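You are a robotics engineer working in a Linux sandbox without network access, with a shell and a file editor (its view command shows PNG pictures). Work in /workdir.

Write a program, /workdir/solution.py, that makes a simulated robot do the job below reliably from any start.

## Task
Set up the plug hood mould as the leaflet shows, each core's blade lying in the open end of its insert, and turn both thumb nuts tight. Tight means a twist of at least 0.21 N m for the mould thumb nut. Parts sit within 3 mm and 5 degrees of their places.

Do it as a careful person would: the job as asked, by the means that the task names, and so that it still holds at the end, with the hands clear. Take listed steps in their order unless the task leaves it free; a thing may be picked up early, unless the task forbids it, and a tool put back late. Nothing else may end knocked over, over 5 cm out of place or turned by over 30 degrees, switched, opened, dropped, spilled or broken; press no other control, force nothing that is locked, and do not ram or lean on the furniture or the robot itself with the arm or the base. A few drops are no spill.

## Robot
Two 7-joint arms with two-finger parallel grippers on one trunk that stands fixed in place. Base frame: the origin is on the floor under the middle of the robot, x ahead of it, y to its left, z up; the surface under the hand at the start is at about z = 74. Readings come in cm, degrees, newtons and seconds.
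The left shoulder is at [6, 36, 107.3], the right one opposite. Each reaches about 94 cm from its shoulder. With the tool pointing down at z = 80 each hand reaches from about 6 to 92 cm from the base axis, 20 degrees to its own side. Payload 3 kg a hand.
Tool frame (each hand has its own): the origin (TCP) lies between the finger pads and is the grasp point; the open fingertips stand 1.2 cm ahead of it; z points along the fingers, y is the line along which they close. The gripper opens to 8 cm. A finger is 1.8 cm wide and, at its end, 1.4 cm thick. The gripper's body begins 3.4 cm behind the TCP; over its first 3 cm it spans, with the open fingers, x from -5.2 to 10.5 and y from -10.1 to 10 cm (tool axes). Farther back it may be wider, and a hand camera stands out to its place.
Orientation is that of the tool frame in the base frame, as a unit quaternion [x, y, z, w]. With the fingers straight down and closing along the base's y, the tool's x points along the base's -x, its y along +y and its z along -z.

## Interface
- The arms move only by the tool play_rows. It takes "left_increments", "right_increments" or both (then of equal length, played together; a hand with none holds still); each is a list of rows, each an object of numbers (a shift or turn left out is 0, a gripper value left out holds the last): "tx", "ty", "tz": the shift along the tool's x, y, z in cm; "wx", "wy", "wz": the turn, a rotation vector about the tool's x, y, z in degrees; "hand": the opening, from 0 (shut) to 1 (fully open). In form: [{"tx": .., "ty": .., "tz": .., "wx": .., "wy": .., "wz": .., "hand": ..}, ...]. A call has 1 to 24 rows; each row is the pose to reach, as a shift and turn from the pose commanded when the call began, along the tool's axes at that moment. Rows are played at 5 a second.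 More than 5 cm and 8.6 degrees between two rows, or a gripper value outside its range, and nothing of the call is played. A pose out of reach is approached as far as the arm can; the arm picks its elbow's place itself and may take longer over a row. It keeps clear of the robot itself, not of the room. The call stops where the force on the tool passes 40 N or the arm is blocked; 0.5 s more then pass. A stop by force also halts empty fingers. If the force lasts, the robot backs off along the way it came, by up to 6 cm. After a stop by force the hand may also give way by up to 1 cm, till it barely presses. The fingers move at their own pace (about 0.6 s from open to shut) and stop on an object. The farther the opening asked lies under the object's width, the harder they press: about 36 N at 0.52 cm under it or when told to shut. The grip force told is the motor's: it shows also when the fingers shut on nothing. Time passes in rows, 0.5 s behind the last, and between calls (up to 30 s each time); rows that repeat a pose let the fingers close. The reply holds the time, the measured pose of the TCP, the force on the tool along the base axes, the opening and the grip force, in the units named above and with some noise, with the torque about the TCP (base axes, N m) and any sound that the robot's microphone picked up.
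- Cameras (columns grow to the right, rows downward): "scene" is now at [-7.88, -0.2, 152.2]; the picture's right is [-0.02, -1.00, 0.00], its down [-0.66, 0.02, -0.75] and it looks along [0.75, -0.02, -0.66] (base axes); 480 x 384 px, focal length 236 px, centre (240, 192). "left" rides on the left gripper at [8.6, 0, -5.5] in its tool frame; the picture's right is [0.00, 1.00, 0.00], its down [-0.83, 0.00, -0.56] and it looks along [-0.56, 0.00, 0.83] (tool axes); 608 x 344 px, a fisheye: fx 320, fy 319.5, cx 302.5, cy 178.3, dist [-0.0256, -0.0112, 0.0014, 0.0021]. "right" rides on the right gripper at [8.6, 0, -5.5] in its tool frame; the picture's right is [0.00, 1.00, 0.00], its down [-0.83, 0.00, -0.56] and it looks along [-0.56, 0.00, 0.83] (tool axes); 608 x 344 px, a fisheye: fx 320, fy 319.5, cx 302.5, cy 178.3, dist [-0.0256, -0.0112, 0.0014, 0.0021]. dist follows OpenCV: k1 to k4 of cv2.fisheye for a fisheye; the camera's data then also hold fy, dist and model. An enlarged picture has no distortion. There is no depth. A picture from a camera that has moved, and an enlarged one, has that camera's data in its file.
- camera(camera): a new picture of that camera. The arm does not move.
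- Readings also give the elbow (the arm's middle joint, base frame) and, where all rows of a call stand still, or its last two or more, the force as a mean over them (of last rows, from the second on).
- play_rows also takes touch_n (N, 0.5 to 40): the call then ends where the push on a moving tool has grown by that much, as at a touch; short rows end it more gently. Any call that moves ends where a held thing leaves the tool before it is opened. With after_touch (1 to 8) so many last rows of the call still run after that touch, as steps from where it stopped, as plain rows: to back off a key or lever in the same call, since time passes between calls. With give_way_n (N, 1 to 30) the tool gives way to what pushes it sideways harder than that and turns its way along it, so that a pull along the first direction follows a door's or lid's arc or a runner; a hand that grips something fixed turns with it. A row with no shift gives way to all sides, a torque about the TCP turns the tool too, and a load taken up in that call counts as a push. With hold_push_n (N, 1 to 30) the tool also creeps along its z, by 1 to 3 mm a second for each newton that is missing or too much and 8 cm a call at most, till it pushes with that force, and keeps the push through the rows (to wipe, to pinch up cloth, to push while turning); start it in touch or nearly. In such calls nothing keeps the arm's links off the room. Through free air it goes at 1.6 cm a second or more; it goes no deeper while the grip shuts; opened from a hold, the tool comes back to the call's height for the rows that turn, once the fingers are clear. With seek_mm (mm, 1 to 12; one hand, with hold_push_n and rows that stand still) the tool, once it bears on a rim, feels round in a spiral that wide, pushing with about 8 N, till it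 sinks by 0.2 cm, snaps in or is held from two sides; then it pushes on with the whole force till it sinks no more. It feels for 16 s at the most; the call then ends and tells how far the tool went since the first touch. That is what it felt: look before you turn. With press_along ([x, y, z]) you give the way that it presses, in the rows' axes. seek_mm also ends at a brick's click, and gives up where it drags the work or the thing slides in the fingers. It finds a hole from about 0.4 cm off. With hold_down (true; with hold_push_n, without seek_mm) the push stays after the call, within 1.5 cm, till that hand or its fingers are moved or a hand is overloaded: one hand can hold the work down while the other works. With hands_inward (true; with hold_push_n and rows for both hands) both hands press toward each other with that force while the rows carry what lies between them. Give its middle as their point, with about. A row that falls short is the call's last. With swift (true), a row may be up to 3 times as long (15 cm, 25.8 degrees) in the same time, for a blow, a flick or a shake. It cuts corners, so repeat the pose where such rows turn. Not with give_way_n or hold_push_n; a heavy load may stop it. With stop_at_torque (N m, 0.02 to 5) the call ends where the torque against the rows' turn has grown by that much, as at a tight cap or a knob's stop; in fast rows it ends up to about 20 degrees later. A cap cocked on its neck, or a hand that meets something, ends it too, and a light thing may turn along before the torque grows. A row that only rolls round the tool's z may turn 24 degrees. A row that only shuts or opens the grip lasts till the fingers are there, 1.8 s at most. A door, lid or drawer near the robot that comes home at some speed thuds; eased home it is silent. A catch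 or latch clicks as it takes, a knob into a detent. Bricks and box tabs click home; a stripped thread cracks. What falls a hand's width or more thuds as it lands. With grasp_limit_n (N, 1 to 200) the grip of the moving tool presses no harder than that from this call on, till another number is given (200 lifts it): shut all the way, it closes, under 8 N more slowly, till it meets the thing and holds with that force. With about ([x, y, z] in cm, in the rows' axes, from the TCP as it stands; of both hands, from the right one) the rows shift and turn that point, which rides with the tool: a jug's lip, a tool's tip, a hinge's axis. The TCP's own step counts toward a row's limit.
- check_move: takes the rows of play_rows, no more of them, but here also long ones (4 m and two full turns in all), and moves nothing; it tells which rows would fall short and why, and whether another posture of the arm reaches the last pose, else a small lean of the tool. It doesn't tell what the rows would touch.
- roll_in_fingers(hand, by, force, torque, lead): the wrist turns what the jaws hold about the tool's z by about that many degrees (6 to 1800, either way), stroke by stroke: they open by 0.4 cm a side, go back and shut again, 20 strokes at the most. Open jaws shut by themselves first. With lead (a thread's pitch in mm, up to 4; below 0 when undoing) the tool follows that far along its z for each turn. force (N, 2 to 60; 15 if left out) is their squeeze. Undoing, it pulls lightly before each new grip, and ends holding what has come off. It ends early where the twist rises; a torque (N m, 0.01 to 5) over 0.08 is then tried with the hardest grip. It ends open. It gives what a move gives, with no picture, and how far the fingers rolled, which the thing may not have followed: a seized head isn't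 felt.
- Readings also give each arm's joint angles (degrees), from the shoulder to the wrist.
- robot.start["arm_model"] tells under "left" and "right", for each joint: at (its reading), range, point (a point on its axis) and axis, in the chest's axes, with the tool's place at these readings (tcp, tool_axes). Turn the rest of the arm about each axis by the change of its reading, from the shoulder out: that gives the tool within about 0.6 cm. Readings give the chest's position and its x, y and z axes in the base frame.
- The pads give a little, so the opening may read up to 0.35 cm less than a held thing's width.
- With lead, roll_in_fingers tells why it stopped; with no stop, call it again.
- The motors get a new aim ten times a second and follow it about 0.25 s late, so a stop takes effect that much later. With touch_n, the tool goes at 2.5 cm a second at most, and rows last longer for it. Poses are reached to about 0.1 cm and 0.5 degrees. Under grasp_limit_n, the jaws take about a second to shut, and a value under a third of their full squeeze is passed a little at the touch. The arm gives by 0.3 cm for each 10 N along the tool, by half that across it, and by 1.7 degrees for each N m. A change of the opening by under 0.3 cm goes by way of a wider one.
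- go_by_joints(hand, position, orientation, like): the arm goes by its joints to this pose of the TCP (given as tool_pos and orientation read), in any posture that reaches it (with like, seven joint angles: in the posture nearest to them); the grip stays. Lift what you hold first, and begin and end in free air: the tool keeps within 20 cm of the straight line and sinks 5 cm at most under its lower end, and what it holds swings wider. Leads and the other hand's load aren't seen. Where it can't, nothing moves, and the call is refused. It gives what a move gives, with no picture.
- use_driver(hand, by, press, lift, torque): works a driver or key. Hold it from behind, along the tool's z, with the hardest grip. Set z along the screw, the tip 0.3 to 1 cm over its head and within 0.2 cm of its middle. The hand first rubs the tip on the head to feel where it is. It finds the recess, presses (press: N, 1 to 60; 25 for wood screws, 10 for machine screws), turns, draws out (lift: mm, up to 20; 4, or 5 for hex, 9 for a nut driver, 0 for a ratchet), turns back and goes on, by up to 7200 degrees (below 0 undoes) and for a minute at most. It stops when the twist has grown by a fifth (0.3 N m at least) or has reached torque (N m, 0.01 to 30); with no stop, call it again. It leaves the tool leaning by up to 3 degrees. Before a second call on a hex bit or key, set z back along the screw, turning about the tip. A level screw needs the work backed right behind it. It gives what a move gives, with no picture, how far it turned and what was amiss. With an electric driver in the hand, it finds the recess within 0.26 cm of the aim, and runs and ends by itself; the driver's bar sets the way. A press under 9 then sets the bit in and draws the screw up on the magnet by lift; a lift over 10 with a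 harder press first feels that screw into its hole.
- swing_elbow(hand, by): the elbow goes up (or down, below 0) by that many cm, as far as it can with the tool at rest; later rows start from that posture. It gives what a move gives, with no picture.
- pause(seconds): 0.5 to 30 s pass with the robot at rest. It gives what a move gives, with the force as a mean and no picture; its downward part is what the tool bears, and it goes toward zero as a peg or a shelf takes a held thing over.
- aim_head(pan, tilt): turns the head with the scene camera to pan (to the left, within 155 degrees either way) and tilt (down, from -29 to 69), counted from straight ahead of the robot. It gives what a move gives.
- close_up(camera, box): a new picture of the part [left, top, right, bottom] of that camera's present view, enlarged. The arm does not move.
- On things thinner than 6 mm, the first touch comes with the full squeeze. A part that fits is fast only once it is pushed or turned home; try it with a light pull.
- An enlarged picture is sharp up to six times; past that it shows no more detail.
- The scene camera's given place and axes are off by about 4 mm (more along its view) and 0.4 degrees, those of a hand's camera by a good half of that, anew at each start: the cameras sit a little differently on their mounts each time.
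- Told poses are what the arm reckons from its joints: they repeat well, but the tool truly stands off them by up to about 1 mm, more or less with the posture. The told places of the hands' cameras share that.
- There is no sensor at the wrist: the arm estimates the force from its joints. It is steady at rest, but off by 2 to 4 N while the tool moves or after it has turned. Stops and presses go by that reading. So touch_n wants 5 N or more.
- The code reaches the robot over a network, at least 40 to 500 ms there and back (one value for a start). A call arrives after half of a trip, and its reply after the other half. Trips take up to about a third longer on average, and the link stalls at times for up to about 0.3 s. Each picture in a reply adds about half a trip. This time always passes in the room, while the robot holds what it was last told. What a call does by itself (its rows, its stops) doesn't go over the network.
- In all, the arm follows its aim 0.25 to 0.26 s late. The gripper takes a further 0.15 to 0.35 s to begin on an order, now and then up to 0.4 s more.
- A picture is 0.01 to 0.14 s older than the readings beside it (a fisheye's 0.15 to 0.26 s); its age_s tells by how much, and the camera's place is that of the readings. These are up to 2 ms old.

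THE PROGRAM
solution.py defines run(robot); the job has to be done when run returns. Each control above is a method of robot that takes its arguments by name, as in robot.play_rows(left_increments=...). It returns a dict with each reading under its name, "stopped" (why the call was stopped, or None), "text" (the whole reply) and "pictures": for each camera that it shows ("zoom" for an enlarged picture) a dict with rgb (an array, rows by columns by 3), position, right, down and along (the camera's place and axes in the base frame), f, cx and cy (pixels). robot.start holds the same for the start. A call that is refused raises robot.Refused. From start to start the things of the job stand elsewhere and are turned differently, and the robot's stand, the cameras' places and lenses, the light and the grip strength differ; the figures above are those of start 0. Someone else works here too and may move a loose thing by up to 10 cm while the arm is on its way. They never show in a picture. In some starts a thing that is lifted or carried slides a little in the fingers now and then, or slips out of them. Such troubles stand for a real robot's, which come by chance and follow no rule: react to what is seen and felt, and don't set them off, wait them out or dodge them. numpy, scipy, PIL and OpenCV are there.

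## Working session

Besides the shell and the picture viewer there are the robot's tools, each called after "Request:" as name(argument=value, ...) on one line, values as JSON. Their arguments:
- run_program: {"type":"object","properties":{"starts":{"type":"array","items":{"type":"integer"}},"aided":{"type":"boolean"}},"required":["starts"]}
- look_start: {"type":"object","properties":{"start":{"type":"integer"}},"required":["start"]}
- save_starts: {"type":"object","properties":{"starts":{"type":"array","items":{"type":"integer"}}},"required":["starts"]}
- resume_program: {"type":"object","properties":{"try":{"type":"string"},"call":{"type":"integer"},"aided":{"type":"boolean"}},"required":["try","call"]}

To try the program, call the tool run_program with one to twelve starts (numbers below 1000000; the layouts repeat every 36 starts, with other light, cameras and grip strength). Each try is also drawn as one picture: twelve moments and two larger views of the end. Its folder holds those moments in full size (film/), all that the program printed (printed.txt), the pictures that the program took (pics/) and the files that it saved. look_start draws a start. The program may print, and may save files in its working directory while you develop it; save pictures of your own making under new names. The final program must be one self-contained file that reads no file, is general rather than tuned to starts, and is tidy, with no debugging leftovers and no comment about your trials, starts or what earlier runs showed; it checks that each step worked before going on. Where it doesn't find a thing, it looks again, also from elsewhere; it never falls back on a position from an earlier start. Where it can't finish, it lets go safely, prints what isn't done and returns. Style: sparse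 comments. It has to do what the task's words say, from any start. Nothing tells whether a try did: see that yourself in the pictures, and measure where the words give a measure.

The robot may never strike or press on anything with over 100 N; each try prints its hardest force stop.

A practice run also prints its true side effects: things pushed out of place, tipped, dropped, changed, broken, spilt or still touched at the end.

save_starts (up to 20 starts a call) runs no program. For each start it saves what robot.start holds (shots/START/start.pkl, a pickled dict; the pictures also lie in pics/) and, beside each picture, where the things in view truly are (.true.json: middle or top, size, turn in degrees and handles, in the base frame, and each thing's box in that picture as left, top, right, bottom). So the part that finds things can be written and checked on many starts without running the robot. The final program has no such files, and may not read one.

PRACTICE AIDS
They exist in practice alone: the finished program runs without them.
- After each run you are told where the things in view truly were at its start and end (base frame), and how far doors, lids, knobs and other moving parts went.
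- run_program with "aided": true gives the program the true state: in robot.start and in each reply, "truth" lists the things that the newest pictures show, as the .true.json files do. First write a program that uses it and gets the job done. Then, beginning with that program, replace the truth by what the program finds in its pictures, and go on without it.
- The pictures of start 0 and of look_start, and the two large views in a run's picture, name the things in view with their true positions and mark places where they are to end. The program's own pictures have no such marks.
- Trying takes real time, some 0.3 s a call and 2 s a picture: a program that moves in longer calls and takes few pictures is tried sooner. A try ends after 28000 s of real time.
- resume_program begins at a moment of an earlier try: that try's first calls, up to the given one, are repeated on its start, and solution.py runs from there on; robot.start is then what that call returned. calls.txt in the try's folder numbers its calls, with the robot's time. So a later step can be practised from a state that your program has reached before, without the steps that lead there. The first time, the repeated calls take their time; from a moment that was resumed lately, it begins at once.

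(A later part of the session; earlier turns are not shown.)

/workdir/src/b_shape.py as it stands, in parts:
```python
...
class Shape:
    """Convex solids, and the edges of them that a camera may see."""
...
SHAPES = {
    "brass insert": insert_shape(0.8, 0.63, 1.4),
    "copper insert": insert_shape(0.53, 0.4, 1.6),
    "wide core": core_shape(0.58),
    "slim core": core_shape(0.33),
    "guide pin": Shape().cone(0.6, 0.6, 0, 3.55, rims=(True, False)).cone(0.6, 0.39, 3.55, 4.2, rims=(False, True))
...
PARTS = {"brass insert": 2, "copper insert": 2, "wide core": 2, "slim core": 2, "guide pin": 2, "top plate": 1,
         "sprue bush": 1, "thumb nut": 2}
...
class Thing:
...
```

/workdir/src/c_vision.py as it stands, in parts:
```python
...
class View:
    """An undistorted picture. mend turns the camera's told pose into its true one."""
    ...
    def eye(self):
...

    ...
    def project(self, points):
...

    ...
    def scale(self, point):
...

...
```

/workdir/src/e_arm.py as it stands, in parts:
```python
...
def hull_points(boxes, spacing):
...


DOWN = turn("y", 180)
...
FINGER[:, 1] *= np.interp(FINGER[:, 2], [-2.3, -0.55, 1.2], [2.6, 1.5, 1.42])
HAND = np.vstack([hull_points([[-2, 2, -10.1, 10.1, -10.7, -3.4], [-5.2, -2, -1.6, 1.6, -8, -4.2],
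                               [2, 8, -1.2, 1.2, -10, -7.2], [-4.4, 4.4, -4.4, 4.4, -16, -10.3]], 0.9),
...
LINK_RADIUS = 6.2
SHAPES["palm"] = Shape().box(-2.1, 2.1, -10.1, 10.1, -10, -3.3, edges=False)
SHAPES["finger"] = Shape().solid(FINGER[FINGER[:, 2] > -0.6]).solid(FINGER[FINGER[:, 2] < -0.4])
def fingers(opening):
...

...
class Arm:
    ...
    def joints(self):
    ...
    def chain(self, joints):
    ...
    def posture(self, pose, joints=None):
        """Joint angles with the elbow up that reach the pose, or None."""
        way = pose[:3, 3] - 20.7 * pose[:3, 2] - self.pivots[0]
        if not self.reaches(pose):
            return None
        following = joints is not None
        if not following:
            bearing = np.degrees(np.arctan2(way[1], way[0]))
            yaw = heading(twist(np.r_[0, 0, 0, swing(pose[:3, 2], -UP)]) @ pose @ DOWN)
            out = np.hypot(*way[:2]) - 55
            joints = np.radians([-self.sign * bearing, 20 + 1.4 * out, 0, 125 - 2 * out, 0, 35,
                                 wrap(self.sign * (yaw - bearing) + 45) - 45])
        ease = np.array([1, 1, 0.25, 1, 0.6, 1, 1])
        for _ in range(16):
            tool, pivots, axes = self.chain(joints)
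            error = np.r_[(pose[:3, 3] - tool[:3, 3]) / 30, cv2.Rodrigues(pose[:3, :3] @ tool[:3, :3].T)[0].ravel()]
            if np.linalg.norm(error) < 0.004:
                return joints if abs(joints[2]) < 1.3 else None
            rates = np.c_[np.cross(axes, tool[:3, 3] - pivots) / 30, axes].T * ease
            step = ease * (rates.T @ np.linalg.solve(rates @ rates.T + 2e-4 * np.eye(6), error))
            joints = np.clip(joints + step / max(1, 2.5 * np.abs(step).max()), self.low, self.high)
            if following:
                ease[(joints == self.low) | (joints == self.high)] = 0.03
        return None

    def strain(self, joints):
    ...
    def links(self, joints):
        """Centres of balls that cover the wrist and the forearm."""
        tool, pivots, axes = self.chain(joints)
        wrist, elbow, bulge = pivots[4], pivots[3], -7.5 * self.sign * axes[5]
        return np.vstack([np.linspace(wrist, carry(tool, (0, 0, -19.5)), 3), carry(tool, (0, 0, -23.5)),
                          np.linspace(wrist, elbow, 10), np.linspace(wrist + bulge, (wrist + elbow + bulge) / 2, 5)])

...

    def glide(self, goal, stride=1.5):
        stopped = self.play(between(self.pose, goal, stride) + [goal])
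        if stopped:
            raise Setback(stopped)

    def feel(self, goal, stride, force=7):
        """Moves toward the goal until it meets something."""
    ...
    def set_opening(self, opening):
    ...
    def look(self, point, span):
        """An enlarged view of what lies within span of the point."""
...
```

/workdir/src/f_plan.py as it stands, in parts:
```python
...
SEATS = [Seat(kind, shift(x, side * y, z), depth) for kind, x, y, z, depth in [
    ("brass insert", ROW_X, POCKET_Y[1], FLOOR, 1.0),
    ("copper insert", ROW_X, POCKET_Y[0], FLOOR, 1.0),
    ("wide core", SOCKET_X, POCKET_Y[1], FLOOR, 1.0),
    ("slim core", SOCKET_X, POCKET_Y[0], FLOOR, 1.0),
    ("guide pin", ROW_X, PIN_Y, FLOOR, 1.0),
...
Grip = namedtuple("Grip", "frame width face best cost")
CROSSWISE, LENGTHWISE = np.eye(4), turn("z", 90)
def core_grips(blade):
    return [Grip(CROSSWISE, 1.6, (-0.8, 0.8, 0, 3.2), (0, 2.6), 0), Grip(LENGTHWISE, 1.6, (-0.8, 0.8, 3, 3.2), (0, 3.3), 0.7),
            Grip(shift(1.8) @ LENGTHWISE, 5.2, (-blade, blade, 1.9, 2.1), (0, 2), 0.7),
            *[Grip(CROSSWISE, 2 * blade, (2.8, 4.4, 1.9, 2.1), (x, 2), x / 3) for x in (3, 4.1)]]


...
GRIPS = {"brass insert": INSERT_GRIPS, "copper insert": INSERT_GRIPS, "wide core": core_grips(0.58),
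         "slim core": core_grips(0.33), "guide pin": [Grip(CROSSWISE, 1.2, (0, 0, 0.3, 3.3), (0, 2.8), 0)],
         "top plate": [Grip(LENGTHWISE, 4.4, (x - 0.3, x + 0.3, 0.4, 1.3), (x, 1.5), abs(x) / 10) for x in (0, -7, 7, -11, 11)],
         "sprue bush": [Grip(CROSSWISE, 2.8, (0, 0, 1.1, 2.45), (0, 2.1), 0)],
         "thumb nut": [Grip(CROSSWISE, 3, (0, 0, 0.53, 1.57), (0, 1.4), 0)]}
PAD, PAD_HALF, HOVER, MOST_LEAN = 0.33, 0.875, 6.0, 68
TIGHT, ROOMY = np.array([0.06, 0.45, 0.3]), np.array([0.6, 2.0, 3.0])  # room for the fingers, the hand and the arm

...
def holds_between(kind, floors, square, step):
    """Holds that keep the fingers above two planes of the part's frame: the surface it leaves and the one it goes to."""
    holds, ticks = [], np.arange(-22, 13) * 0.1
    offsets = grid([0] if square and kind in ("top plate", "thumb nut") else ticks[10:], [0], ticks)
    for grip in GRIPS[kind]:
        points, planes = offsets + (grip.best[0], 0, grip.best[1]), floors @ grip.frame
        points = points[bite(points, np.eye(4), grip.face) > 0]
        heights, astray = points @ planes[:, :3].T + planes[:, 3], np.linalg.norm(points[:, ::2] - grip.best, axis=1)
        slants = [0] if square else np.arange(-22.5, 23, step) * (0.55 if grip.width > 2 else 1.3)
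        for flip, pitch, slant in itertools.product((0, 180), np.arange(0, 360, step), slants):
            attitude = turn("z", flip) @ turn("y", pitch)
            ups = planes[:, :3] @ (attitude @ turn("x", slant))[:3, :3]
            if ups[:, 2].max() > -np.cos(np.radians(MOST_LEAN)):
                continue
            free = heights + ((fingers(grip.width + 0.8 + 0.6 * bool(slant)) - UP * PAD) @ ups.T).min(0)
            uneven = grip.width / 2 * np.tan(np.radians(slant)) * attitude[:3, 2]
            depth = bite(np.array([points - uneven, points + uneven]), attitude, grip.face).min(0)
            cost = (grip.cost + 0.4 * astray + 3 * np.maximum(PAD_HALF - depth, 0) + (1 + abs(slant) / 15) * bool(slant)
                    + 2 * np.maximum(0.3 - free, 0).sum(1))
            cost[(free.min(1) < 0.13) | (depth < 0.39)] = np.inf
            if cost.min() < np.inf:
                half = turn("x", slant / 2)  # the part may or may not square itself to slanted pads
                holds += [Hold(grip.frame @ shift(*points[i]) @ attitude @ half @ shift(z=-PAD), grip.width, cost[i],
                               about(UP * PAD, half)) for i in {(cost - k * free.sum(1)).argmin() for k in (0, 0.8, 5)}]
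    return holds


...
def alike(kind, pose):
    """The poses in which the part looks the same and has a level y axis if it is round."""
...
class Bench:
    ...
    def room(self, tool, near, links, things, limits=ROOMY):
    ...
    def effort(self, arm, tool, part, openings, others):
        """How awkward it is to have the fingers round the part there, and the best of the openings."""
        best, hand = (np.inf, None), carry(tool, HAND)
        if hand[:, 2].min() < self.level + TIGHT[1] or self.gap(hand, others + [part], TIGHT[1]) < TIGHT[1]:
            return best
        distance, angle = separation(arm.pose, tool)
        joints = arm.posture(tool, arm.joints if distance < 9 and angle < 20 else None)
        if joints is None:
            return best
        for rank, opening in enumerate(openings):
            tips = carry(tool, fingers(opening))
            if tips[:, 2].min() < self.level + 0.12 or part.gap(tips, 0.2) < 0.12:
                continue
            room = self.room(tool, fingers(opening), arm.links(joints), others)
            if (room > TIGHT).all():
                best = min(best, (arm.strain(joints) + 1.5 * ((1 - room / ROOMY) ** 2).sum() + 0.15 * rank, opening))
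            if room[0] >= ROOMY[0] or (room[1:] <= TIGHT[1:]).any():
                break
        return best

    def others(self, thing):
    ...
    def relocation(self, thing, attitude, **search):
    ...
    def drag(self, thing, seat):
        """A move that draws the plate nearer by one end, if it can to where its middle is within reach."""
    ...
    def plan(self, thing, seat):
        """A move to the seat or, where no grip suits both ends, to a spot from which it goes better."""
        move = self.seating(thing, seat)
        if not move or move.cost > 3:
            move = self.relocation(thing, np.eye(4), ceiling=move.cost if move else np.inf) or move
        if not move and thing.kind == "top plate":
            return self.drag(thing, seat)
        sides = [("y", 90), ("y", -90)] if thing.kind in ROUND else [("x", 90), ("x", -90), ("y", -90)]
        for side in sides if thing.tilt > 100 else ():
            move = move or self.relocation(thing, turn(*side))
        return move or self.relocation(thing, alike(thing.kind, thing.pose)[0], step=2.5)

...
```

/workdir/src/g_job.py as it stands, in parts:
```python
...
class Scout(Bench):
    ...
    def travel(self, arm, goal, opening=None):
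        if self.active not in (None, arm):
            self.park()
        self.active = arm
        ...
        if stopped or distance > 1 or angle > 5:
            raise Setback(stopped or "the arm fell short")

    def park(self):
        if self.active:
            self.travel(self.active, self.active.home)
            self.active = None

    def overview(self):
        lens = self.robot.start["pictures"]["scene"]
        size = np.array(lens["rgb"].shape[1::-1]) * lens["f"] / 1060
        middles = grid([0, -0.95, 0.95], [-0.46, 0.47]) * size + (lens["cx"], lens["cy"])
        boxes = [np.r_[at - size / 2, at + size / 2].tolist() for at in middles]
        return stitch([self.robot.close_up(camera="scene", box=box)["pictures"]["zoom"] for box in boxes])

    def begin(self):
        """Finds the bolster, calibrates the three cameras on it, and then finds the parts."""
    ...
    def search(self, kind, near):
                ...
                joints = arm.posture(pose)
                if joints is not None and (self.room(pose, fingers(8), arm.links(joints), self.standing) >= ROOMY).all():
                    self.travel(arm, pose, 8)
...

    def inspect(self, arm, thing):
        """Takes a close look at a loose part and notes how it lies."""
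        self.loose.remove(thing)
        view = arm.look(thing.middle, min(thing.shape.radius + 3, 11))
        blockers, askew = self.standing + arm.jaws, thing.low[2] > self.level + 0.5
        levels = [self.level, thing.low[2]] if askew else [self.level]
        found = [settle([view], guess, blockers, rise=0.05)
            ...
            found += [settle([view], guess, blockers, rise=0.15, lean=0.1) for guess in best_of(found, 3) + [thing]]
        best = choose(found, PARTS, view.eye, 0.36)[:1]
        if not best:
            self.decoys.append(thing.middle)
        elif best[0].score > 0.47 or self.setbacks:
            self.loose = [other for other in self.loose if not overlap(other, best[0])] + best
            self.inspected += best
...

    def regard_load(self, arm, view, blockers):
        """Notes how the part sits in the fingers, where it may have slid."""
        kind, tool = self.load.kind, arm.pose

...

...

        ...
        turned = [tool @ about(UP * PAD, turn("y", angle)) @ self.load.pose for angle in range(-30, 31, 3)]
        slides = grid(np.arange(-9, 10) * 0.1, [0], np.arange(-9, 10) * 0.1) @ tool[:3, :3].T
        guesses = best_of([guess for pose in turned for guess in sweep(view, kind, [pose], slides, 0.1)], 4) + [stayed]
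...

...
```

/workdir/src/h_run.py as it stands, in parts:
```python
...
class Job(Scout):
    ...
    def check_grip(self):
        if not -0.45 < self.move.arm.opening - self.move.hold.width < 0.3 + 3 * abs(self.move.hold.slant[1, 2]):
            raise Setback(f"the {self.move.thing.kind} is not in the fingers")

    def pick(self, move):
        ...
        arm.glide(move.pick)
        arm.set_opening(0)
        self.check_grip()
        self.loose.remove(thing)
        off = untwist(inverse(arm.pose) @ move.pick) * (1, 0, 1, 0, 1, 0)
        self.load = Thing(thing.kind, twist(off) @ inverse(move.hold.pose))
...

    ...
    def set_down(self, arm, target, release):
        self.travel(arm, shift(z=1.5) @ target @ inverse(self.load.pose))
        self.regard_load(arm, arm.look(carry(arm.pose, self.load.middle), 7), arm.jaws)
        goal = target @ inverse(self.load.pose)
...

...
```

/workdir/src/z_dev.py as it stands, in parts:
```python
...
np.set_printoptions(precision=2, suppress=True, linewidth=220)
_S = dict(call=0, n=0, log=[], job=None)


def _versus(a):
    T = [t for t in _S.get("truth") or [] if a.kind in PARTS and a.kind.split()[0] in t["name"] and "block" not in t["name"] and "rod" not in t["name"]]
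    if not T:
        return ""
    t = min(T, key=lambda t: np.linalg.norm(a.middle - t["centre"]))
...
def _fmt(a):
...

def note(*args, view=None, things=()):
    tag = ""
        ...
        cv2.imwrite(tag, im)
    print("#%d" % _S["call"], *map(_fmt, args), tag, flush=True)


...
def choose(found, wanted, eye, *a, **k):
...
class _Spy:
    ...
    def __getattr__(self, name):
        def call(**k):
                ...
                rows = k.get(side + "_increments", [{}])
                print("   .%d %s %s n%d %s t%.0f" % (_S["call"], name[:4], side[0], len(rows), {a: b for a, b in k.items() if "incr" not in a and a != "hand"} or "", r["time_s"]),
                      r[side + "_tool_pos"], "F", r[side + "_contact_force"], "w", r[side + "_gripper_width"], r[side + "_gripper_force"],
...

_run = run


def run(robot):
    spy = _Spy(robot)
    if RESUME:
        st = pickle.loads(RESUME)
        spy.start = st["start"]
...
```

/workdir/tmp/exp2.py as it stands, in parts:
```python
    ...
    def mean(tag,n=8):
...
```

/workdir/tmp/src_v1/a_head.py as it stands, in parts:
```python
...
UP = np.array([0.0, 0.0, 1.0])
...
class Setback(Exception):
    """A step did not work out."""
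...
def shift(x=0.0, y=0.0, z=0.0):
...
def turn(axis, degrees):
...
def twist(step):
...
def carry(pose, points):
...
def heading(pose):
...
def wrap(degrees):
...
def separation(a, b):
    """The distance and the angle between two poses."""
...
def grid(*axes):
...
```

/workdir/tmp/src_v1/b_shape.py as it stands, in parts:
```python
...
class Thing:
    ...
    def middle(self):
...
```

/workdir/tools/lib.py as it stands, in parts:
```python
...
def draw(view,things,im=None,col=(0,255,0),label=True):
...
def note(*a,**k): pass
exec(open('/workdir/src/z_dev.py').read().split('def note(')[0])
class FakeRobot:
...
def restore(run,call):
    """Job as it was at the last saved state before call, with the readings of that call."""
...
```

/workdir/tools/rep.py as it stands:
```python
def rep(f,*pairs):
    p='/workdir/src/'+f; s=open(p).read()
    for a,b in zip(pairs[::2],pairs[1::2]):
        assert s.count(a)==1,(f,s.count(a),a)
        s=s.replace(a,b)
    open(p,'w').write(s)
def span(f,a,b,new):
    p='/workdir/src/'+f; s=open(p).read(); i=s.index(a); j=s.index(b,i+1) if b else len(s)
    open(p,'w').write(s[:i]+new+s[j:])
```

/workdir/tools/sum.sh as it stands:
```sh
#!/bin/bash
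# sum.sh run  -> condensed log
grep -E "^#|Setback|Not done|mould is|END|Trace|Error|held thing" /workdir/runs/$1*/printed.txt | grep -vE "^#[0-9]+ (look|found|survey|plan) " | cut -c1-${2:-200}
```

```bash
cd /workdir && cat > tmp/u2.py <<'E'
exec(open('/workdir/tools/lib.py').read())
D=[]
for run in ('015_start2','016_start25','016_start6'):
    start,log=pickle.load(open(f'runs/{run}/log.pkl','rb')); r=FakeRobot(0); r.start=start; j=Job(r); prev=start
    for n,k,rep,_ in log:
        if n=='play_rows':
            a=j.arms[int('right_increments' in k)]; rows=k[a.side+'_increments']
            a.reading=prev; P,q0=a.pose,a.joints; a.reading=rep; q1=a.joints
            if len(rows)>=10 and not rep['stopped'] and np.abs(q1-q0).max()>.5:
                D.append((a,q0,q1,[P@twist([w.get('tx',0),w.get('ty',0),w.get('tz',0),*np.radians([w.get('wx',0),w.get('wy',0),w.get('wz',0)])]) for w in rows]))
        if 'left_tool_pos' in rep: prev=rep
print(len(D))
def follow(a,q,poses,ease,gain,mid):
    for pose in poses:
        for it in range(3):
            tool,pivots,axes=a.chain(q)
            e=np.r_[(pose[:3,3]-tool[:3,3])/30,cv2.Rodrigues(pose[:3,:3]@tool[:3,:3].T)[0].ravel()]
            J=np.c_[np.cross(axes,tool[:3,3]-pivots)/30,axes].T*ease
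            z=(gain*(mid-q) if it==0 else 0*q)
            q=np.clip(q+ease*(z+J.T@np.linalg.solve(J@J.T+2e-4*np.eye(6),e-J@z)),a.low,a.high)
    return q
def err(ease,gain):
    E=np.degrees([follow(a,q0,P,ease,gain,(a.low+a.high)/2)-q1 for a,q0,q1,P in D[::2]])
    return np.sqrt((E**2).mean(0)),np.median(np.abs(E),0)
for ease in([1,1,.25,1,.6,1,1],[1]*7):
    for g in(0,.02,.05,.1,.2): print(ease,g,*err(np.array(ease),g))
E
python3 tmp/u2.py
```

```text
139
[1, 1, 0.25, 1, 0.6, 1, 1] 0 [21.65 12.56 23.25  1.43 22.93  6.28 13.12] [11.96  2.84 12.8   0.59 10.97  2.3   7.2 ]
[1, 1, 0.25, 1, 0.6, 1, 1] 0.02 [22.01 12.08 23.37  1.44 22.51  6.28 13.04] [12.32  2.08 12.86  0.51 10.97  1.54  6.95]
[1, 1, 0.25, 1, 0.6, 1, 1] 0.05 [22.87 11.83 24.02  1.51 22.44  6.53 13.25] [13.79  1.98 15.    0.43 10.76  1.54  7.53]
[1, 1, 0.25, 1, 0.6, 1, 1] 0.1 [24.64 11.83 25.63  1.64 23.06  6.97 13.97] [17.18  2.45 17.33  0.55 14.42  1.82  9.53]
[1, 1, 0.25, 1, 0.6, 1, 1] 0.2 [27.88 12.06 28.84  1.82 24.89  7.55 15.31] [19.85  3.22 21.71  0.65 19.4   2.07 11.66]
[1, 1, 1, 1, 1, 1, 1] 0 [0.77 0.37 0.82 0.19 0.84 0.35 0.63] [0.48 0.18 0.53 0.1  0.41 0.22 0.35]
[1, 1, 1, 1, 1, 1, 1] 0.02 [11.9   9.5  11.85  0.59 10.63  2.42  7.58] [4.15 1.28 4.92 0.35 4.92 0.95 2.38]
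[1, 1, 1, 1, 1, 1, 1] 0.05 [17.89  9.78 18.08  1.02 14.1   4.4   9.12] [ 9.16  2.39 10.73  0.57 11.6   1.73  5.49]
[1, 1, 1, 1, 1, 1, 1] 0.1 [23.59 10.54 24.12  1.36 18.66  5.81 11.63] [14.67  2.76 17.19  0.67 17.16  2.04  9.17]
[1, 1, 1, 1, 1, 1, 1] 0.2 [27.44 11.13 28.22  1.55 22.17  6.59 13.66] [19.22  3.14 23.46  0.67 20.07  1.99 11.42]
```

```bash
cd /workdir && ls runs/015_start2 | grep -vE "^v[0-9]|^state" ; ls runs/015_start2/film; python3 - <<'E'
exec(open('/workdir/tools/rep.py').read())
rep('e_arm.py','''"""Joint angles with the elbow up that reach the pose, or None."""''','''"""Joint angles that reach the pose, or None: those that follow from the given ones, else with the elbow up."""''',
'ease = np.array([1, 1, 0.25, 1, 0.6, 1, 1])','ease = np.ones(7) if following else np.array([1, 1, 0.25, 1, 0.6, 1, 1])',
'return joints if abs(joints[2]) < 1.3 else None','return joints if following or abs(joints[2]) < 1.3 else None',
'''    def glide(self''','''    def raise_elbow(self):
        if abs(np.sin(self.joints[1]) * np.sin(self.joints[2])) > 0.36:
            self.reading = self.robot.swing_elbow(hand=self.side, by=20)

    def unwind(self):
        self.reading = self.robot.go_by_joints(hand=self.side, position=self.home[:3, 3].tolist(), orientation=[0, 1, 0, 0],
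                                               like=np.degrees(self.posture(self.home)).tolist())

    def glide(self''')
rep('g_job.py','''            raise Setback(stopped or "the arm fell short")

    def park(self):
        if self.active:
            self.travel(self.active, self.active.home)
            self.active = None
''','''            raise Setback(stopped or "the arm fell short")
        arm.raise_elbow()

    def park(self):
        arm = self.active
        if not arm:
            return
        try:
            self.travel(arm, arm.home)
        except Setback:
            arm.feel(shift(z=max(arm.home[2, 3] - arm.pose[2, 3], 0)) @ arm.pose, 0.5, 15)
        if separation(arm.pose, arm.home)[0] > 3 or abs(arm.joints[2]) > 0.8:
            arm.unwind()
        self.active = None
''',
'self.standing) >= ROOMY).all()','self.standing) > 0.9 * ROOMY).all()',
'''    def regard_load(self, arm, view, blockers):
        """Notes how the part sits in the fingers, where it may have slid."""''','''    def regard_load(self, arm, view, blockers, spins=()):
        """Notes how the part sits in the fingers, where it may have slid, or spun about its own axis."""''',
'''        slides = grid(np.arange(-9''','''        turned += [tool @ self.load.pose @ turn("z", angle) for angle in spins]
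        slides = grid(np.arange(-9''',
'''        best = choose(found, PARTS, view.eye, 0.36)[:1]
        if not best:
            self.decoys.append(thing.middle)
        elif best[0].score > 0.47 or self.setbacks:
''','''        best = choose(found, PARTS, view.eye, 0.45)[:1]
        if not best:
            self.decoys.append(thing.middle)
        else:
''')
rep('f_plan.py','''            *[Grip(CROSSWISE, 2 * blade, (2.8, 4.4, 1.9, 2.1), (x, 2), x / 3) for x in (3, 4.1)]]''',
'''            *[Grip(CROSSWISE, 2 * blade, (2.8, 4.4, 1.9, 2.1), (x, 2), x / 2) for x in (3, 4.1)],
            *[Grip(turn("z", angle), 2.26 * np.cos(np.radians(45 - abs(angle))), (0, 0, 0.3, 3.1), (0, 2.5), 0.9)
              for angle in (-45, -32, -18, 18, 32, 45)]]''',
'''    for grip in GRIPS[kind]:
''','''    for grip in GRIPS[kind]:
        if square and abs(wrap(4 * heading(grip.frame))) > 1:
            continue
''')
rep('h_run.py','''if not -0.45 < self.move.arm.opening - self.move.hold.width < 0.3 + 3 * abs(self.move.hold.slant[1, 2]):''',
'''hold = self.move.hold
        if not 0.7 * hold.width - 0.25 < self.move.arm.opening < hold.width + 0.3 + 3 * abs(hold.slant[1, 2]):''',
'''        arm.set_opening(0)
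        self.check_grip()
        self.loose.remove(thing)
''','''        self.loose.remove(thing)
        arm.set_opening(0)
        self.check_grip()
''',
'''        self.regard_load(arm, arm.look(carry(arm.pose, self.load.middle), 7), arm.jaws)''',
'''        spins = range(-45, 46, 3) if "core" in self.load.kind else ()
        self.regard_load(arm, arm.look(carry(arm.pose, self.load.middle), 7), arm.jaws, spins)''')
rep('z_dev.py','''_S = dict(call=0, n=0, log=[], job=None)
''','''_S = dict(call=0, n=0, log=[], job=None)


def _out(*a, **k):
    with open("trace.txt", "a") as f:
        _print(*a, file=f)
''','''def note(*args''','''_print = print


def note(*args''',
'''    print("#%d" % _S["call"]''','''    _out("#%d" % _S["call"]''','''                print("   .%d''','''                _out("   .%d''',
'''_run = run
''','''_run = run


def print(*a):
    _out(*a)
    _print("#%d" % _S["call"], " ".join(map(str, a)).replace("Setback with the ", "")[:1500 if "Trace" in str(a[0]) else 90])
''')
s=open('/workdir/tools/lib.py').read().replace(".split('def note(')[0]",".split('_print = print')[0]"); open('/workdir/tools/lib.py','w').write(s)
E
sed -i 's#printed.txt#trace.txt#' tools/sum.sh
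cat > tmp/u3.py <<'E'
exec(open('/workdir/tools/lib.py').read())
j=restore('016_start35',126)
t=[t for t in j.loose if t.kind=='wide core'][0]
for d in(0,.33):
    j.loose.remove(t); t=Thing(t.kind,shift(d)@t.pose); j.loose.append(t)
    t0=time.time(); m=j.plan(t,SEATS[5]); print(_fmt(m),time.time()-t0)
    if m: print(j.room(m.pick,fingers(m.opening),m.arm.links(m.arm.posture(m.pick)),j.others(t)),np.degrees(m.arm.posture(m.pick)))
j.loose=[x for x in j.loose if 'core' not in x.kind and 'pin' not in x.kind]; j.done=SEATS[:10]
t=[t for t in j.loose if t.kind=='top plate'][0]; t0=time.time(); print(_fmt(j.plan(t,SEATS[10])),time.time()-t0)
E
python3 tmp/u3.py
```

```text
calls.txt
film
film.png
log.pkl
pics
printed.txt
solution.py
00_0s.png
01_29s.png
02_79s.png
03_108s.png
04_135s.png
05_169s.png
06_256s.png
07_318s.png
08_397s.png
09_492s.png
10_702s.png
11_820s.png
None 15.288013219833374
None 13.707885026931763
Move(left c11.16 w4.4 hc1.2 open6.6/5.6 pick y-86 l22 end y-86 l22 DRAG sl0 at[ 0.  10.8  1.5]) 10.703078031539917
```

```bash
cd /workdir && cat > tmp/u4.py <<'E'
exec(open('/workdir/tools/lib.py').read())
j=restore('016_start35',126); a=j.arms[1]
t=[t for t in j.loose if t.kind=='wide core'][0]; print([_fmt(f) for f in j.fixtures]); print(t.pose[:3,3])
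for roll in (0,):
 for yaw in range(-60,31,10):
  out=[]
  for pitch in (30,40,50,60):
   best=None
   for flip in(0,180):
    tool=shift(*t.pose[:3,3]+UP*2.6)@turn('z',yaw)@turn('y',-pitch)@DOWN@turn('z',flip+roll)@shift(z=-PAD)
    q=a.posture(tool)
    if q is None: out.append('   -     '); continue
    R=[(j.room(tool,fingers(3),a.links(q),[o]),o.kind[:3]+('%d'%(o.middle[1]<-40) if o.kind=='leaflet' else '')) for o in j.others(t)]
    h=min(R,key=lambda r:r[0][1]); l=min(R,key=lambda r:r[0][2])
    out.append('%s%+.1f/%s%+.1f'%(h[1],h[0][1],l[1],l[0][2]))
  print(yaw,' | '.join(out))
E
python3 tmp/u4.py
```

```text
['leaflet[98.42 -2.85 86.99] h1 t0 s0.00 e0.0', 'leaflet[100.92 -64.8   86.91] h-0 t0 s0.00 e0.0', 'pin block[82.9  13.58 74.91] h0 t0 s0.00 e0.0', 'bush block[ 82.36 -25.77  74.81] h-0 t0 s0.00 e0.0', 'rack[ 74.89 -41.73  86.01] h-0 t0 s0.00 e0.0']
[ 94.97 -33.41  74.01]
-60    -      |    -      |    -      |    -      |    -      |    -      |    -      |    -     
-50    -      |    -      |    -      |    -      |    -      |    -      |    -      |    -     
-40    -      |    -      |    -      |    -      |    -      |    -      |    -      |    -     
-30    -      |    -      |    -      |    -      |    -      |    -      |    -      |    -     
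-20    -      |    -      |    -      |    -      |    -      |    -      |    -      |    -     
-10    -      |    -      |    -      |    -      |    -      |    -      |    -      |    -     
0    -      |    -      |    -      |    -      | bol-1.6/rac-1.6 | rac-0.5/rac-1.6 |    -      |    -     
10    -      |    -      |    -      |    -      | bol-1.6/rac-4.4 |    -      |    -      |    -     
20    -      |    -      |    -      |    -      |    -      |    -      |    -      |    -     
30    -      |    -      |    -      |    -      |    -      |    -      |    -      |    -     
```

```bash
cd /workdir && cat > tmp/u4.py <<'E'
exec(open('/workdir/tools/lib.py').read())
j=restore('016_start35',126); a=j.arms[1]
t=[t for t in j.loose if t.kind=='wide core'][0]
P=np.array([95.3,-33.4,74])
def room(tool,q,O):
    R=[(j.room(tool,fingers(2.4),a.links(q),[o]),o.kind[:3]+('%d'%(o.middle[1]<-40) if o.kind=='leaflet' else '')) for o in O]
    h=min(R,key=lambda r:r[0][1]); l=min(R,key=lambda r:r[0][2])
    return '%4s%+.1f/%4s%+.1f'%(h[1],h[0][1],l[1],l[0][2])
for back,roll in ((4.6,0),(4.6,10),(4.6,-10)):
 print(back,roll)
 for yaw in range(-40,21,10):
  out=[]
  for pitch in (20,28,36,45):
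    tool=shift(*P+(-back,0,2.2))@turn('z',yaw)@turn('x',roll)@turn('y',-pitch)@DOWN@turn('z',180)@shift(z=-PAD)
    q=a.posture(tool)
    out.append('       -         ' if q is None else room(tool,q,j.others(t)))
  print('%3d'%yaw,' | '.join(out))
E
python3 tmp/u4.py
```

```text
4.6 0
-40        -          | lea0-0.5/ rac+1.8 | lea0-0.7/ rac+2.1 | lea0-0.9/ rac+2.5
-30        -          |  rac-0.7/ rac+0.8 |  rac-0.7/ rac+0.9 |  rac-0.5/ rac+0.6
-20  rac-0.6/ rac-0.2 |  rac-0.6/ rac+0.2 |  rac-0.6/ rac+0.4 |  rac-0.5/ rac-0.2
-10  rac-0.8/ rac-0.7 |  rac-0.8/ rac-0.5 |  rac-0.8/ rac-0.5 |  rac-0.6/ rac-0.4
  0  rac-0.7/ rac-1.2 |  rac-0.8/ rac-1.5 |  rac-0.7/ rac-1.1 |  rac-0.8/ rac-1.2
 10  rac+0.7/ rac-1.8 |  rac-0.5/ rac-2.4 |  rac-0.6/ rac-3.3 |        -         
 20        -          |        -          |        -          |        -         
4.6 10
-40  rac-0.4/ rac-0.3 |  rac-0.2/ rac+0.3 |  rac-0.7/ rac+0.6 |  rac-1.3/ rac+0.6
-30  rac-0.5/ rac-0.9 |  rac-0.7/ rac-0.3 |  rac-0.7/ rac+0.2 |  rac-1.3/ rac-0.3
-20  rac-0.6/ rac-1.8 |  rac-0.8/ rac-1.3 |  rac-0.7/ rac-0.7 |  rac-1.3/ rac-0.6
-10  rac-0.8/ rac-2.5 |  rac-0.7/ rac-2.2 |  rac-0.7/ rac-1.9 |  rac-1.3/ rac-1.1
  0  rac-0.6/ rac-3.2 |  rac-0.7/ rac-3.3 |  rac-0.7/ rac-4.2 |  rac-1.2/ rac-3.6
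 10  rac-1.0/ rac-4.0 |        -          |        -          |        -         
 20        -          |        -          |        -          |        -         
4.6 -10
-40        -          |        -          |        -          | lea0-1.4/ bol+2.2
-30        -          |        -          | lea0-0.8/ rac+2.6 | lea0-0.8/ rac+2.5
-20        -          | lea0-0.6/ rac+1.6 |  rac-0.5/ rac+1.2 |  spr-0.4/ rac+0.6
-10        -          |  rac-0.8/ rac+0.7 |  rac-0.6/ rac+0.4 |  rac-0.6/ rac-0.3
  0  rac-0.5/ rac+0.2 |  rac-0.7/ rac+0.2 |  rac-0.7/ rac-0.2 |  spr-0.6/ rac-0.7
 10  rac+0.2/ rac-0.3 |  rac-0.4/ rac-0.7 |  rac-0.7/ rac-0.8 |  spr-0.5/ rac-1.2
 20  rac+1.3/ rac-0.8 |  rac+0.5/ rac-1.7 |        -          |        -         
```

```bash
cd /workdir && ls runs/002_start0/pics runs/004_start0/pics runs/006_start0/pics runs/007_start0/pics | grep -E "png|:" | tr '\n' ' '; python3 tools/mont.py tmp/a.png 4 0.65 $(ls runs/002_start0/pics/*zoom.png runs/004_start0/pics/*zoom.png runs/006_start0/pics/*zoom.png  2>/dev/null | head -12)
```

```text
runs/002_start0/pics: 000_left.png 000_right.png 000_scene.png runs/004_start0/pics: 000_left.png 000_right.png 000_scene.png 003_scene.png 004_zoom.png 005_zoom.png 006_zoom.png 007_zoom.png 008_zoom.png 009_zoom.png runs/006_start0/pics: 000_left.png 000_right.png 000_scene.png 003_scene.png runs/007_start0/pics: 000_left.png 000_right.png 000_scene.png 005_zoom.png 006_zoom.png 010_zoom.png 012_zoom.png 015_zoom.png 017_zoom.png 018_zoom.png 022_zoom.png 023_zoom.png 
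```

View /workdir/tmp/a.png

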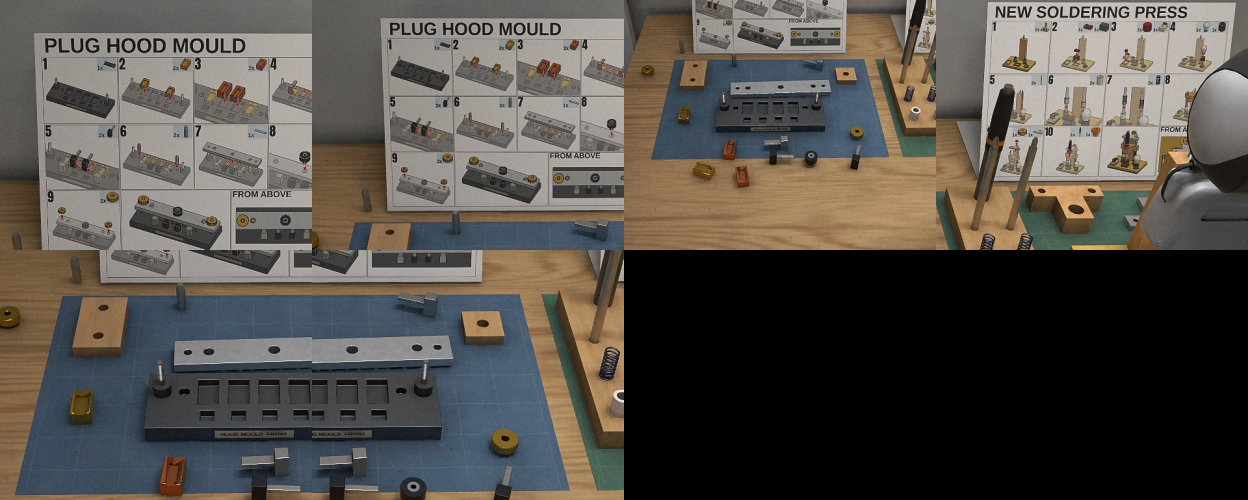

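```bash
cd /workdir && python3 tools/mont.py tmp/a.png 5 0.5 runs/007_start0/pics/*zoom.png
```

```text
(no output)
```

View /workdir/tmp/a.png

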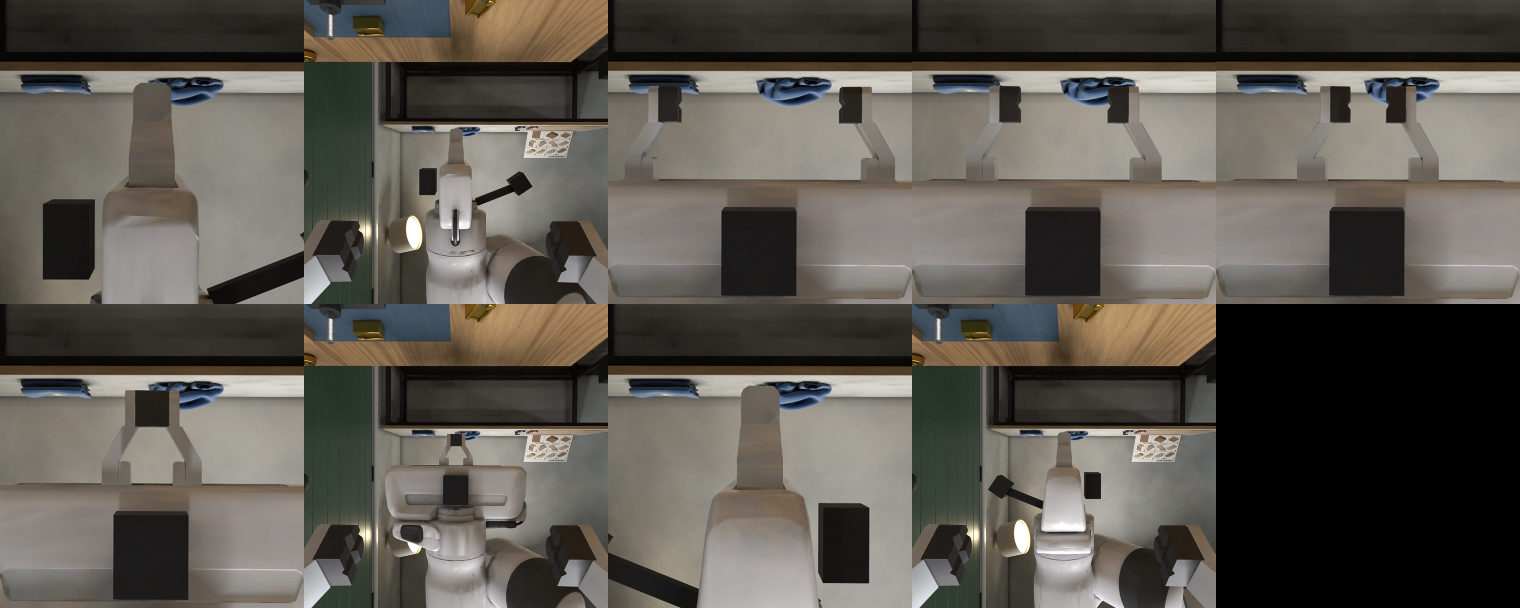

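```bash
cd /workdir && ls runs/007_start0; cat runs/007_start0/printed.txt | cut -c1-250 | head -20; grep -n "pickle\|def run" -A0 runs/007_start0/solution.py; sed -n '/def run/,$p' runs/007_start0/solution.py | head -40
```

```text
calls.txt
film
film.png
pics
printed.txt
solution.py
views.pkl
side 0.22 8.0 1.76 [17.8, 8.5, 2.3, 132.6, -0.2, 39.0, 20.4] dict_keys([])
back 1 13.3 8.0 [-6.0, 9.5, 26.1, 132.3, -6.4, 39.4, -65.3] dict_keys([])
back 0.55 15.1 4.41 [-6.0, 9.5, 26.1, 132.3, -6.4, 39.4, -65.3] dict_keys([])
back 0.22 16.8 1.81 [-6.0, 9.5, 26.1, 132.3, -6.4, 39.4, -65.3] dict_keys([])
back 0 18.4 0.0 [-6.0, 9.5, 26.1, 132.3, -6.4, 39.4, -65.3] dict_keys([])
side2 0.22 22.8 1.81 [-47.1, 22.5, 67.3, 131.0, -30.5, 44.2, -138.4] dict_keys([])
time_s: 22.8
left_tool_pos: [55.0, 18.01, 91.97]
left_orientation: [1.0, 0.001, -0.001, 0.0]
left_contact_force: [-2.5, -1.3, 1.0]
left_mean force: [-2.49, -1.28, 0.97]
left_wrist_torque: [0.31, -0.09, -0.1]
left_gripper_width: 1.81
left_gripper_force: 0.1
left_joint angles: [-47.1, 22.5, 67.3, 131.0, -30.5, 44.2, -138.4]
left_elbow: [21.83, 41.8, 135.29]
right_tool_pos: [55.02, -8.65, 97.94]
right_orientation: [-0.624, 0.626, 0.33, 0.332]
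right_contact_force: [2.7, -0.6, 2.4]
right_mean force: [2.58, -0.56, 2.47]
1:import numpy as np, pickle, cv2
--
5:def run(robot):
--
25:    pickle.dump(out,open('views.pkl','wb'))
def run(robot):
    out=[]
    X=np.array([55,18,92.])
    Rt=R.from_euler('z',90,degrees=True)*DOWN*R.from_euler('y',-55.8,degrees=True)
    pos=X+[0,-36,2]-Rt.apply(CAM)
    r=robot.go_by_joints(hand='right',position=pos.tolist(),orientation=Rt.as_quat().tolist())
    for name,yaw in (('side',0),('back',-90),('side2',-180)):
        Rt=R.from_euler('z',yaw,degrees=True)*DOWN
        try:
            r=robot.go_by_joints(hand='left',position=X.tolist(),orientation=Rt.as_quat().tolist())
        except robot.Refused as e:
            print(name,e); continue
        for g in ((1,0.55,0.22,0) if name=='back' else (0.22,)):
            r=robot.play_rows(left_increments=[{'hand':g}]*3)
            print(name,g,r['time_s'],r['left_gripper_width'],r['left_joint angles'],r['pictures'].keys())
            z=robot.close_up(camera='right',box=[302-65,178-65,302+65,178+65])
            out.append((name,g,{k:v for k,v in r.items() if k!='pictures'},z['pictures']['zoom']))
        z=robot.close_up(camera='right',box=[302-160,178-160,302+160,178+160])
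        out.append((name,g,{k:v for k,v in r.items() if k!='pictures'},z['pictures']['zoom']))
    print(r['text'])
    pickle.dump(out,open('views.pkl','wb'))
```

```bash
cd /workdir && cat > tmp/u5.py <<'E'
exec(open('/workdir/tools/lib.py').read())
V=pickle.load(open('runs/007_start0/views.pkl','rb')); j=Job(FakeRobot(0)); a=j.arms[0]; ims=[]
for i in(1,6,8):
    n,g,r,p=V[i]; a.reading=r; v=View(p); im=draw(v,[]); 
    box=Thing.__new__(Thing); SHAPES['h']=Shape(.4).box(-2.9,2.9,4,9.3,-15,-11); draw(v,[Thing('h',a.pose)],im,label=False)
    for c in a.links(a.joints):
        u=v.project(c); cv2.circle(im,tuple(u.astype(int).tolist()),int(6.2*v.scale(c)),(0,0,255),1); cv2.circle(im,tuple(u.astype(int).tolist()),2,(255,0,0),-1)
    ims.append(cv2.resize(im[240:,150:470],None,fx=1.6,fy=1.6))
cv2.imwrite('tmp/a.png',np.hstack(ims))
E
python3 tmp/u5.py
```

```text
(no output)
```

View /workdir/tmp/a.png

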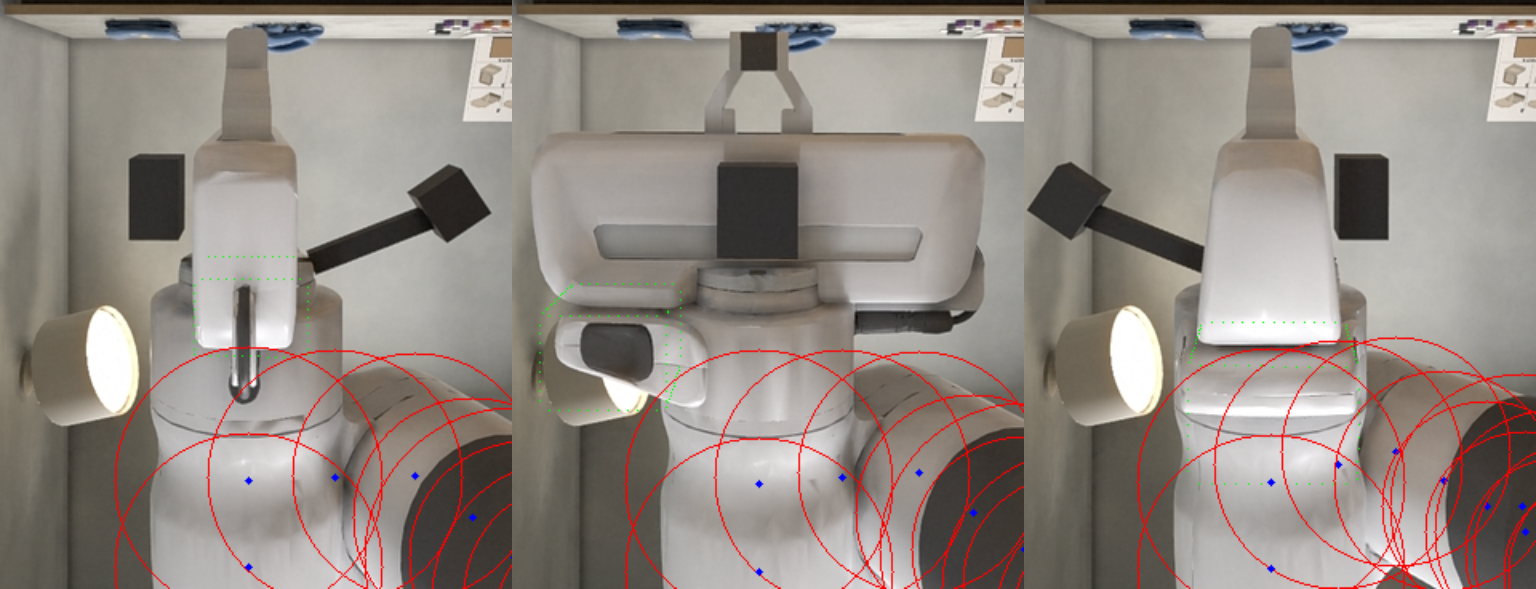

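```bash
cd /workdir && python3 - <<'E'
exec(open('/workdir/tools/rep.py').read())
span('e_arm.py','HAND = np','SHAPES["palm"]','''HAND = np.vstack([hull_points([[-2, 2, -10.1, 10.1, -10.7, -3.4], [-5.2, -2, -1.6, 1.6, -8, -4.2], [2, 8, -1.2, 1.2, -10, -7.2],
                               [-3.3, 3.3, 4, 9.3, -14, -10.5], [0, 0, -10.3, -4.5, -12.3, -11.4]], 0.9),
                  carry(shift(9.2, 0, -6.6) @ turn("y", -34), hull_points([-1.42, 1.42] * 3, 0.75)),
                  *[carry(turn("z", angle), grid([4.6], [0], range(-27, -10))) for angle in range(0, 360, 12)]])
LINK_RADIUS = 5.9
''')
rep('e_arm.py','''np.vstack([np.linspace(wrist, carry(tool, (0, 0, -19.5)), 3), carry(tool, (0, 0, -23.5)),
                          np.linspace(wrist, elbow, 10), np.linspace(wrist + bulge, (wrist + elbow + bulge) / 2, 5)])''',
'''np.vstack([0.6 * wrist + 0.4 * carry(tool, (0, 0, -20.7)), np.linspace(wrist, elbow, 10),
                          np.linspace(wrist + bulge, (wrist + elbow + bulge) / 2, 5)])''')
E
python3 tmp/u3.py; python3 tmp/u4.py
```

```text
None 15.447444915771484
None 14.295124530792236
Move(left c11.16 w4.4 hc1.2 open6.6/5.6 pick y-86 l22 end y-86 l22 DRAG sl0 at[ 0.  10.8  1.5]) 10.985296487808228
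4.6 0
-40        -          | lea0-0.5/ rac+2.1 | lea0-0.7/ rac+2.4 | lea0-0.9/ rac+2.8
-30        -          |  rac-0.7/ rac+1.1 |  rac-0.7/ rac+1.2 |  rac-0.5/ rac+0.9
-20  rac-0.8/ rac+0.1 |  rac-0.8/ rac+0.5 |  rac-0.6/ rac+0.7 |  rac-0.5/ rac+0.1
-10  rac-1.2/ rac-0.4 |  rac-1.2/ rac-0.3 |  rac-0.9/ rac+0.0 |  rac-0.6/ rac-0.1
  0  rac-1.2/ rac-1.1 |  rac-1.1/ rac-1.1 |  rac-1.2/ rac-0.4 |  rac-0.8/ rac-0.6
 10  rac-1.0/ rac-1.9 |  rac-0.9/ rac-2.0 |  rac-1.0/ rac-1.0 |        -         
 20        -          |        -          |        -          |        -         
4.6 10
-40  rac-0.4/ rac-0.0 |  rac-0.2/ rac+0.6 |  rac-0.7/ rac+0.9 |  rac-1.3/ rac+0.9
-30  rac-0.7/ rac-0.8 |  rac-0.7/ rac-0.1 |  rac-0.7/ rac+0.5 |  rac-1.3/ rac+0.0
-20  rac-1.2/ rac-1.6 |  rac-0.8/ rac-0.9 |  rac-0.7/ rac-0.1 |  rac-1.3/ rac-0.3
-10  rac-1.0/ rac-2.5 |  rac-1.0/ rac-1.7 |  rac-0.8/ rac-0.4 |  rac-1.3/ rac-0.8
  0  rac-0.9/ rac-3.3 |  rac-0.9/ rac-2.7 |  rac-1.0/ rac-1.1 |  rac-1.2/ rac+0.6
 10  rac-1.1/ rac-3.8 |        -          |        -          |        -         
 20        -          |        -          |        -          |        -         
4.6 -10
-40        -          |        -          |        -          | lea0-1.4/ bol+2.5
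-30        -          |        -          | lea0-0.8/ rac+2.9 | lea0-0.8/ rac+2.8
-20        -          | lea0-0.6/ rac+1.9 |  rac-0.5/ rac+1.5 |  spr-0.4/ rac+0.9
-10        -          |  rac-0.8/ rac+1.0 |  rac-0.6/ rac+0.7 |  rac-0.6/ rac+0.0
  0  rac-0.5/ rac+0.5 |  rac-0.7/ rac+0.5 |  rac-0.7/ rac+0.3 |  spr-0.6/ rac-0.4
 10  rac-1.1/ rac+0.0 |  rac-1.2/ rac-0.4 |  rac-1.3/ rac-0.2 |  rac-1.2/ rac-0.8
 20  rac-0.9/ rac-0.7 |  rac-0.9/ rac-1.2 |        -          |        -         
```

```bash
cd /workdir && cat > tmp/u4.py <<'E'
exec(open('/workdir/tools/lib.py').read())
j=restore('016_start35',126); a=j.arms[1]
P=np.array([95.3,-33.4,74]); rng=np.random.default_rng(0)
O=j.standing
def ev(x):
    back,yaw,roll,pitch=x
    tool=shift(*P+(-back,-.087*back,2.2))@turn('z',yaw)@turn('x',roll)@turn('y',-pitch)@DOWN@shift(z=-PAD)
    q=a.posture(tool)
    if q is None: return -9,None
    r=j.room(tool,fingers(2.4),a.links(q),O); return min(r[1:]),r
for back in (4.6,3,1.8):
  R=[]
  for i in range(12000):
    x=(back,rng.uniform(-180,180),rng.uniform(-35,35),rng.uniform(-60,60)); s,r=ev(x)
    if s>0: R.append((s,x,r))
  print(back,len(R))
  for s,x,r in sorted(R,key=lambda r:-r[0]+abs(r[1][2])/15)[:12]: print('  ',np.round(x),r)
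E
python3 tmp/u4.py
```

```text
4.6 48
   [  5. 127.  -6. -27.] [0.6  0.42 1.82]
   [  5. -47.   5.  25.] [0.6  0.24 1.15]
   [  5. -50.   3.  27.] [0.6  0.05 2.04]
   [  5. -59.   8.  29.] [0.6  0.17 2.39]
   [  5. -61.   9.  28.] [0.6  0.26 2.26]
   [  5. -63.  11.  27.] [0.6  0.35 1.93]
   [  5. -63.  10.  28.] [0.6  0.29 2.21]
   [  5. -52.  10.  21.] [0.6  0.23 0.42]
   [  5. -69.  13.  20.] [0.6  0.46 1.12]
   [  5. 111. -14. -37.] [0.6  0.48 3.  ]
   [  5. 111. -13. -21.] [0.6  0.43 1.37]
   [  5. 130.  -8. -30.] [0.6  0.05 1.47]
3 7
   [   3. -160.   23.  -19.] [0.6  0.56 0.54]
   [  3.   7. -22.  26.] [0.6  0.33 0.71]
   [  3.   3. -22.  26.] [0.6  0.3  1.27]
   [  3.  16. -25.  22.] [0.6  0.43 0.89]
   [   3. -157.   24.  -19.] [0.6  0.2  0.45]
   [  3.  88. -27. -10.] [0.6  0.62 0.14]
   [  3.  96. -28. -17.] [0.6  0.06 0.42]
1.8 1
   [   2. -168.   23.  -29.] [0.6  0.4  0.07]
```

```bash
cd /workdir && python3 - <<'E'
exec(open('/workdir/tools/rep.py').read())
rep('f_plan.py','np.array([0.06, 0.45, 0.3])','np.array([0.06, 0.12, 0.1])',
'''                best = min(best, (arm.strain(joints) + 1.5 * ((1 - room / ROOMY) ** 2).sum() + 0.15 * rank, opening))''',
'''                cramp = 1.5 * ((1 - room / ROOMY) ** 2).sum() + 20 * max(0.55 - room[1:].min(), 0)
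                best = min(best, (arm.strain(joints) + cramp + 0.15 * rank, opening))''',
'''        return move or self.relocation(thing, alike(thing.kind, thing.pose)[0], step=2.5)''',
'''        if not move or thing.tilt < 5 and move.cost > 9:
            return self.relocation(thing, alike(thing.kind, thing.pose)[0], ceiling=move.cost if move else np.inf, step=2.5) or move
        return move''',
'''        if not move and thing.kind == "top plate":
            return self.drag(thing, seat)''','''        if thing.kind == "top plate" and thing.tilt < 5 and (not move or move.cost > 7):
            return self.drag(thing, seat) or move''')
E
python3 tmp/u3.py; tools/build.sh dev
```

```text
None 15.815580129623413
None 14.387850522994995
Move(left c11.16 w4.4 hc1.2 open6.6/5.6 pick y-86 l22 end y-86 l22 DRAG sl0 at[ 0.  10.8  1.5]) 13.944223403930664
1779 lines
```

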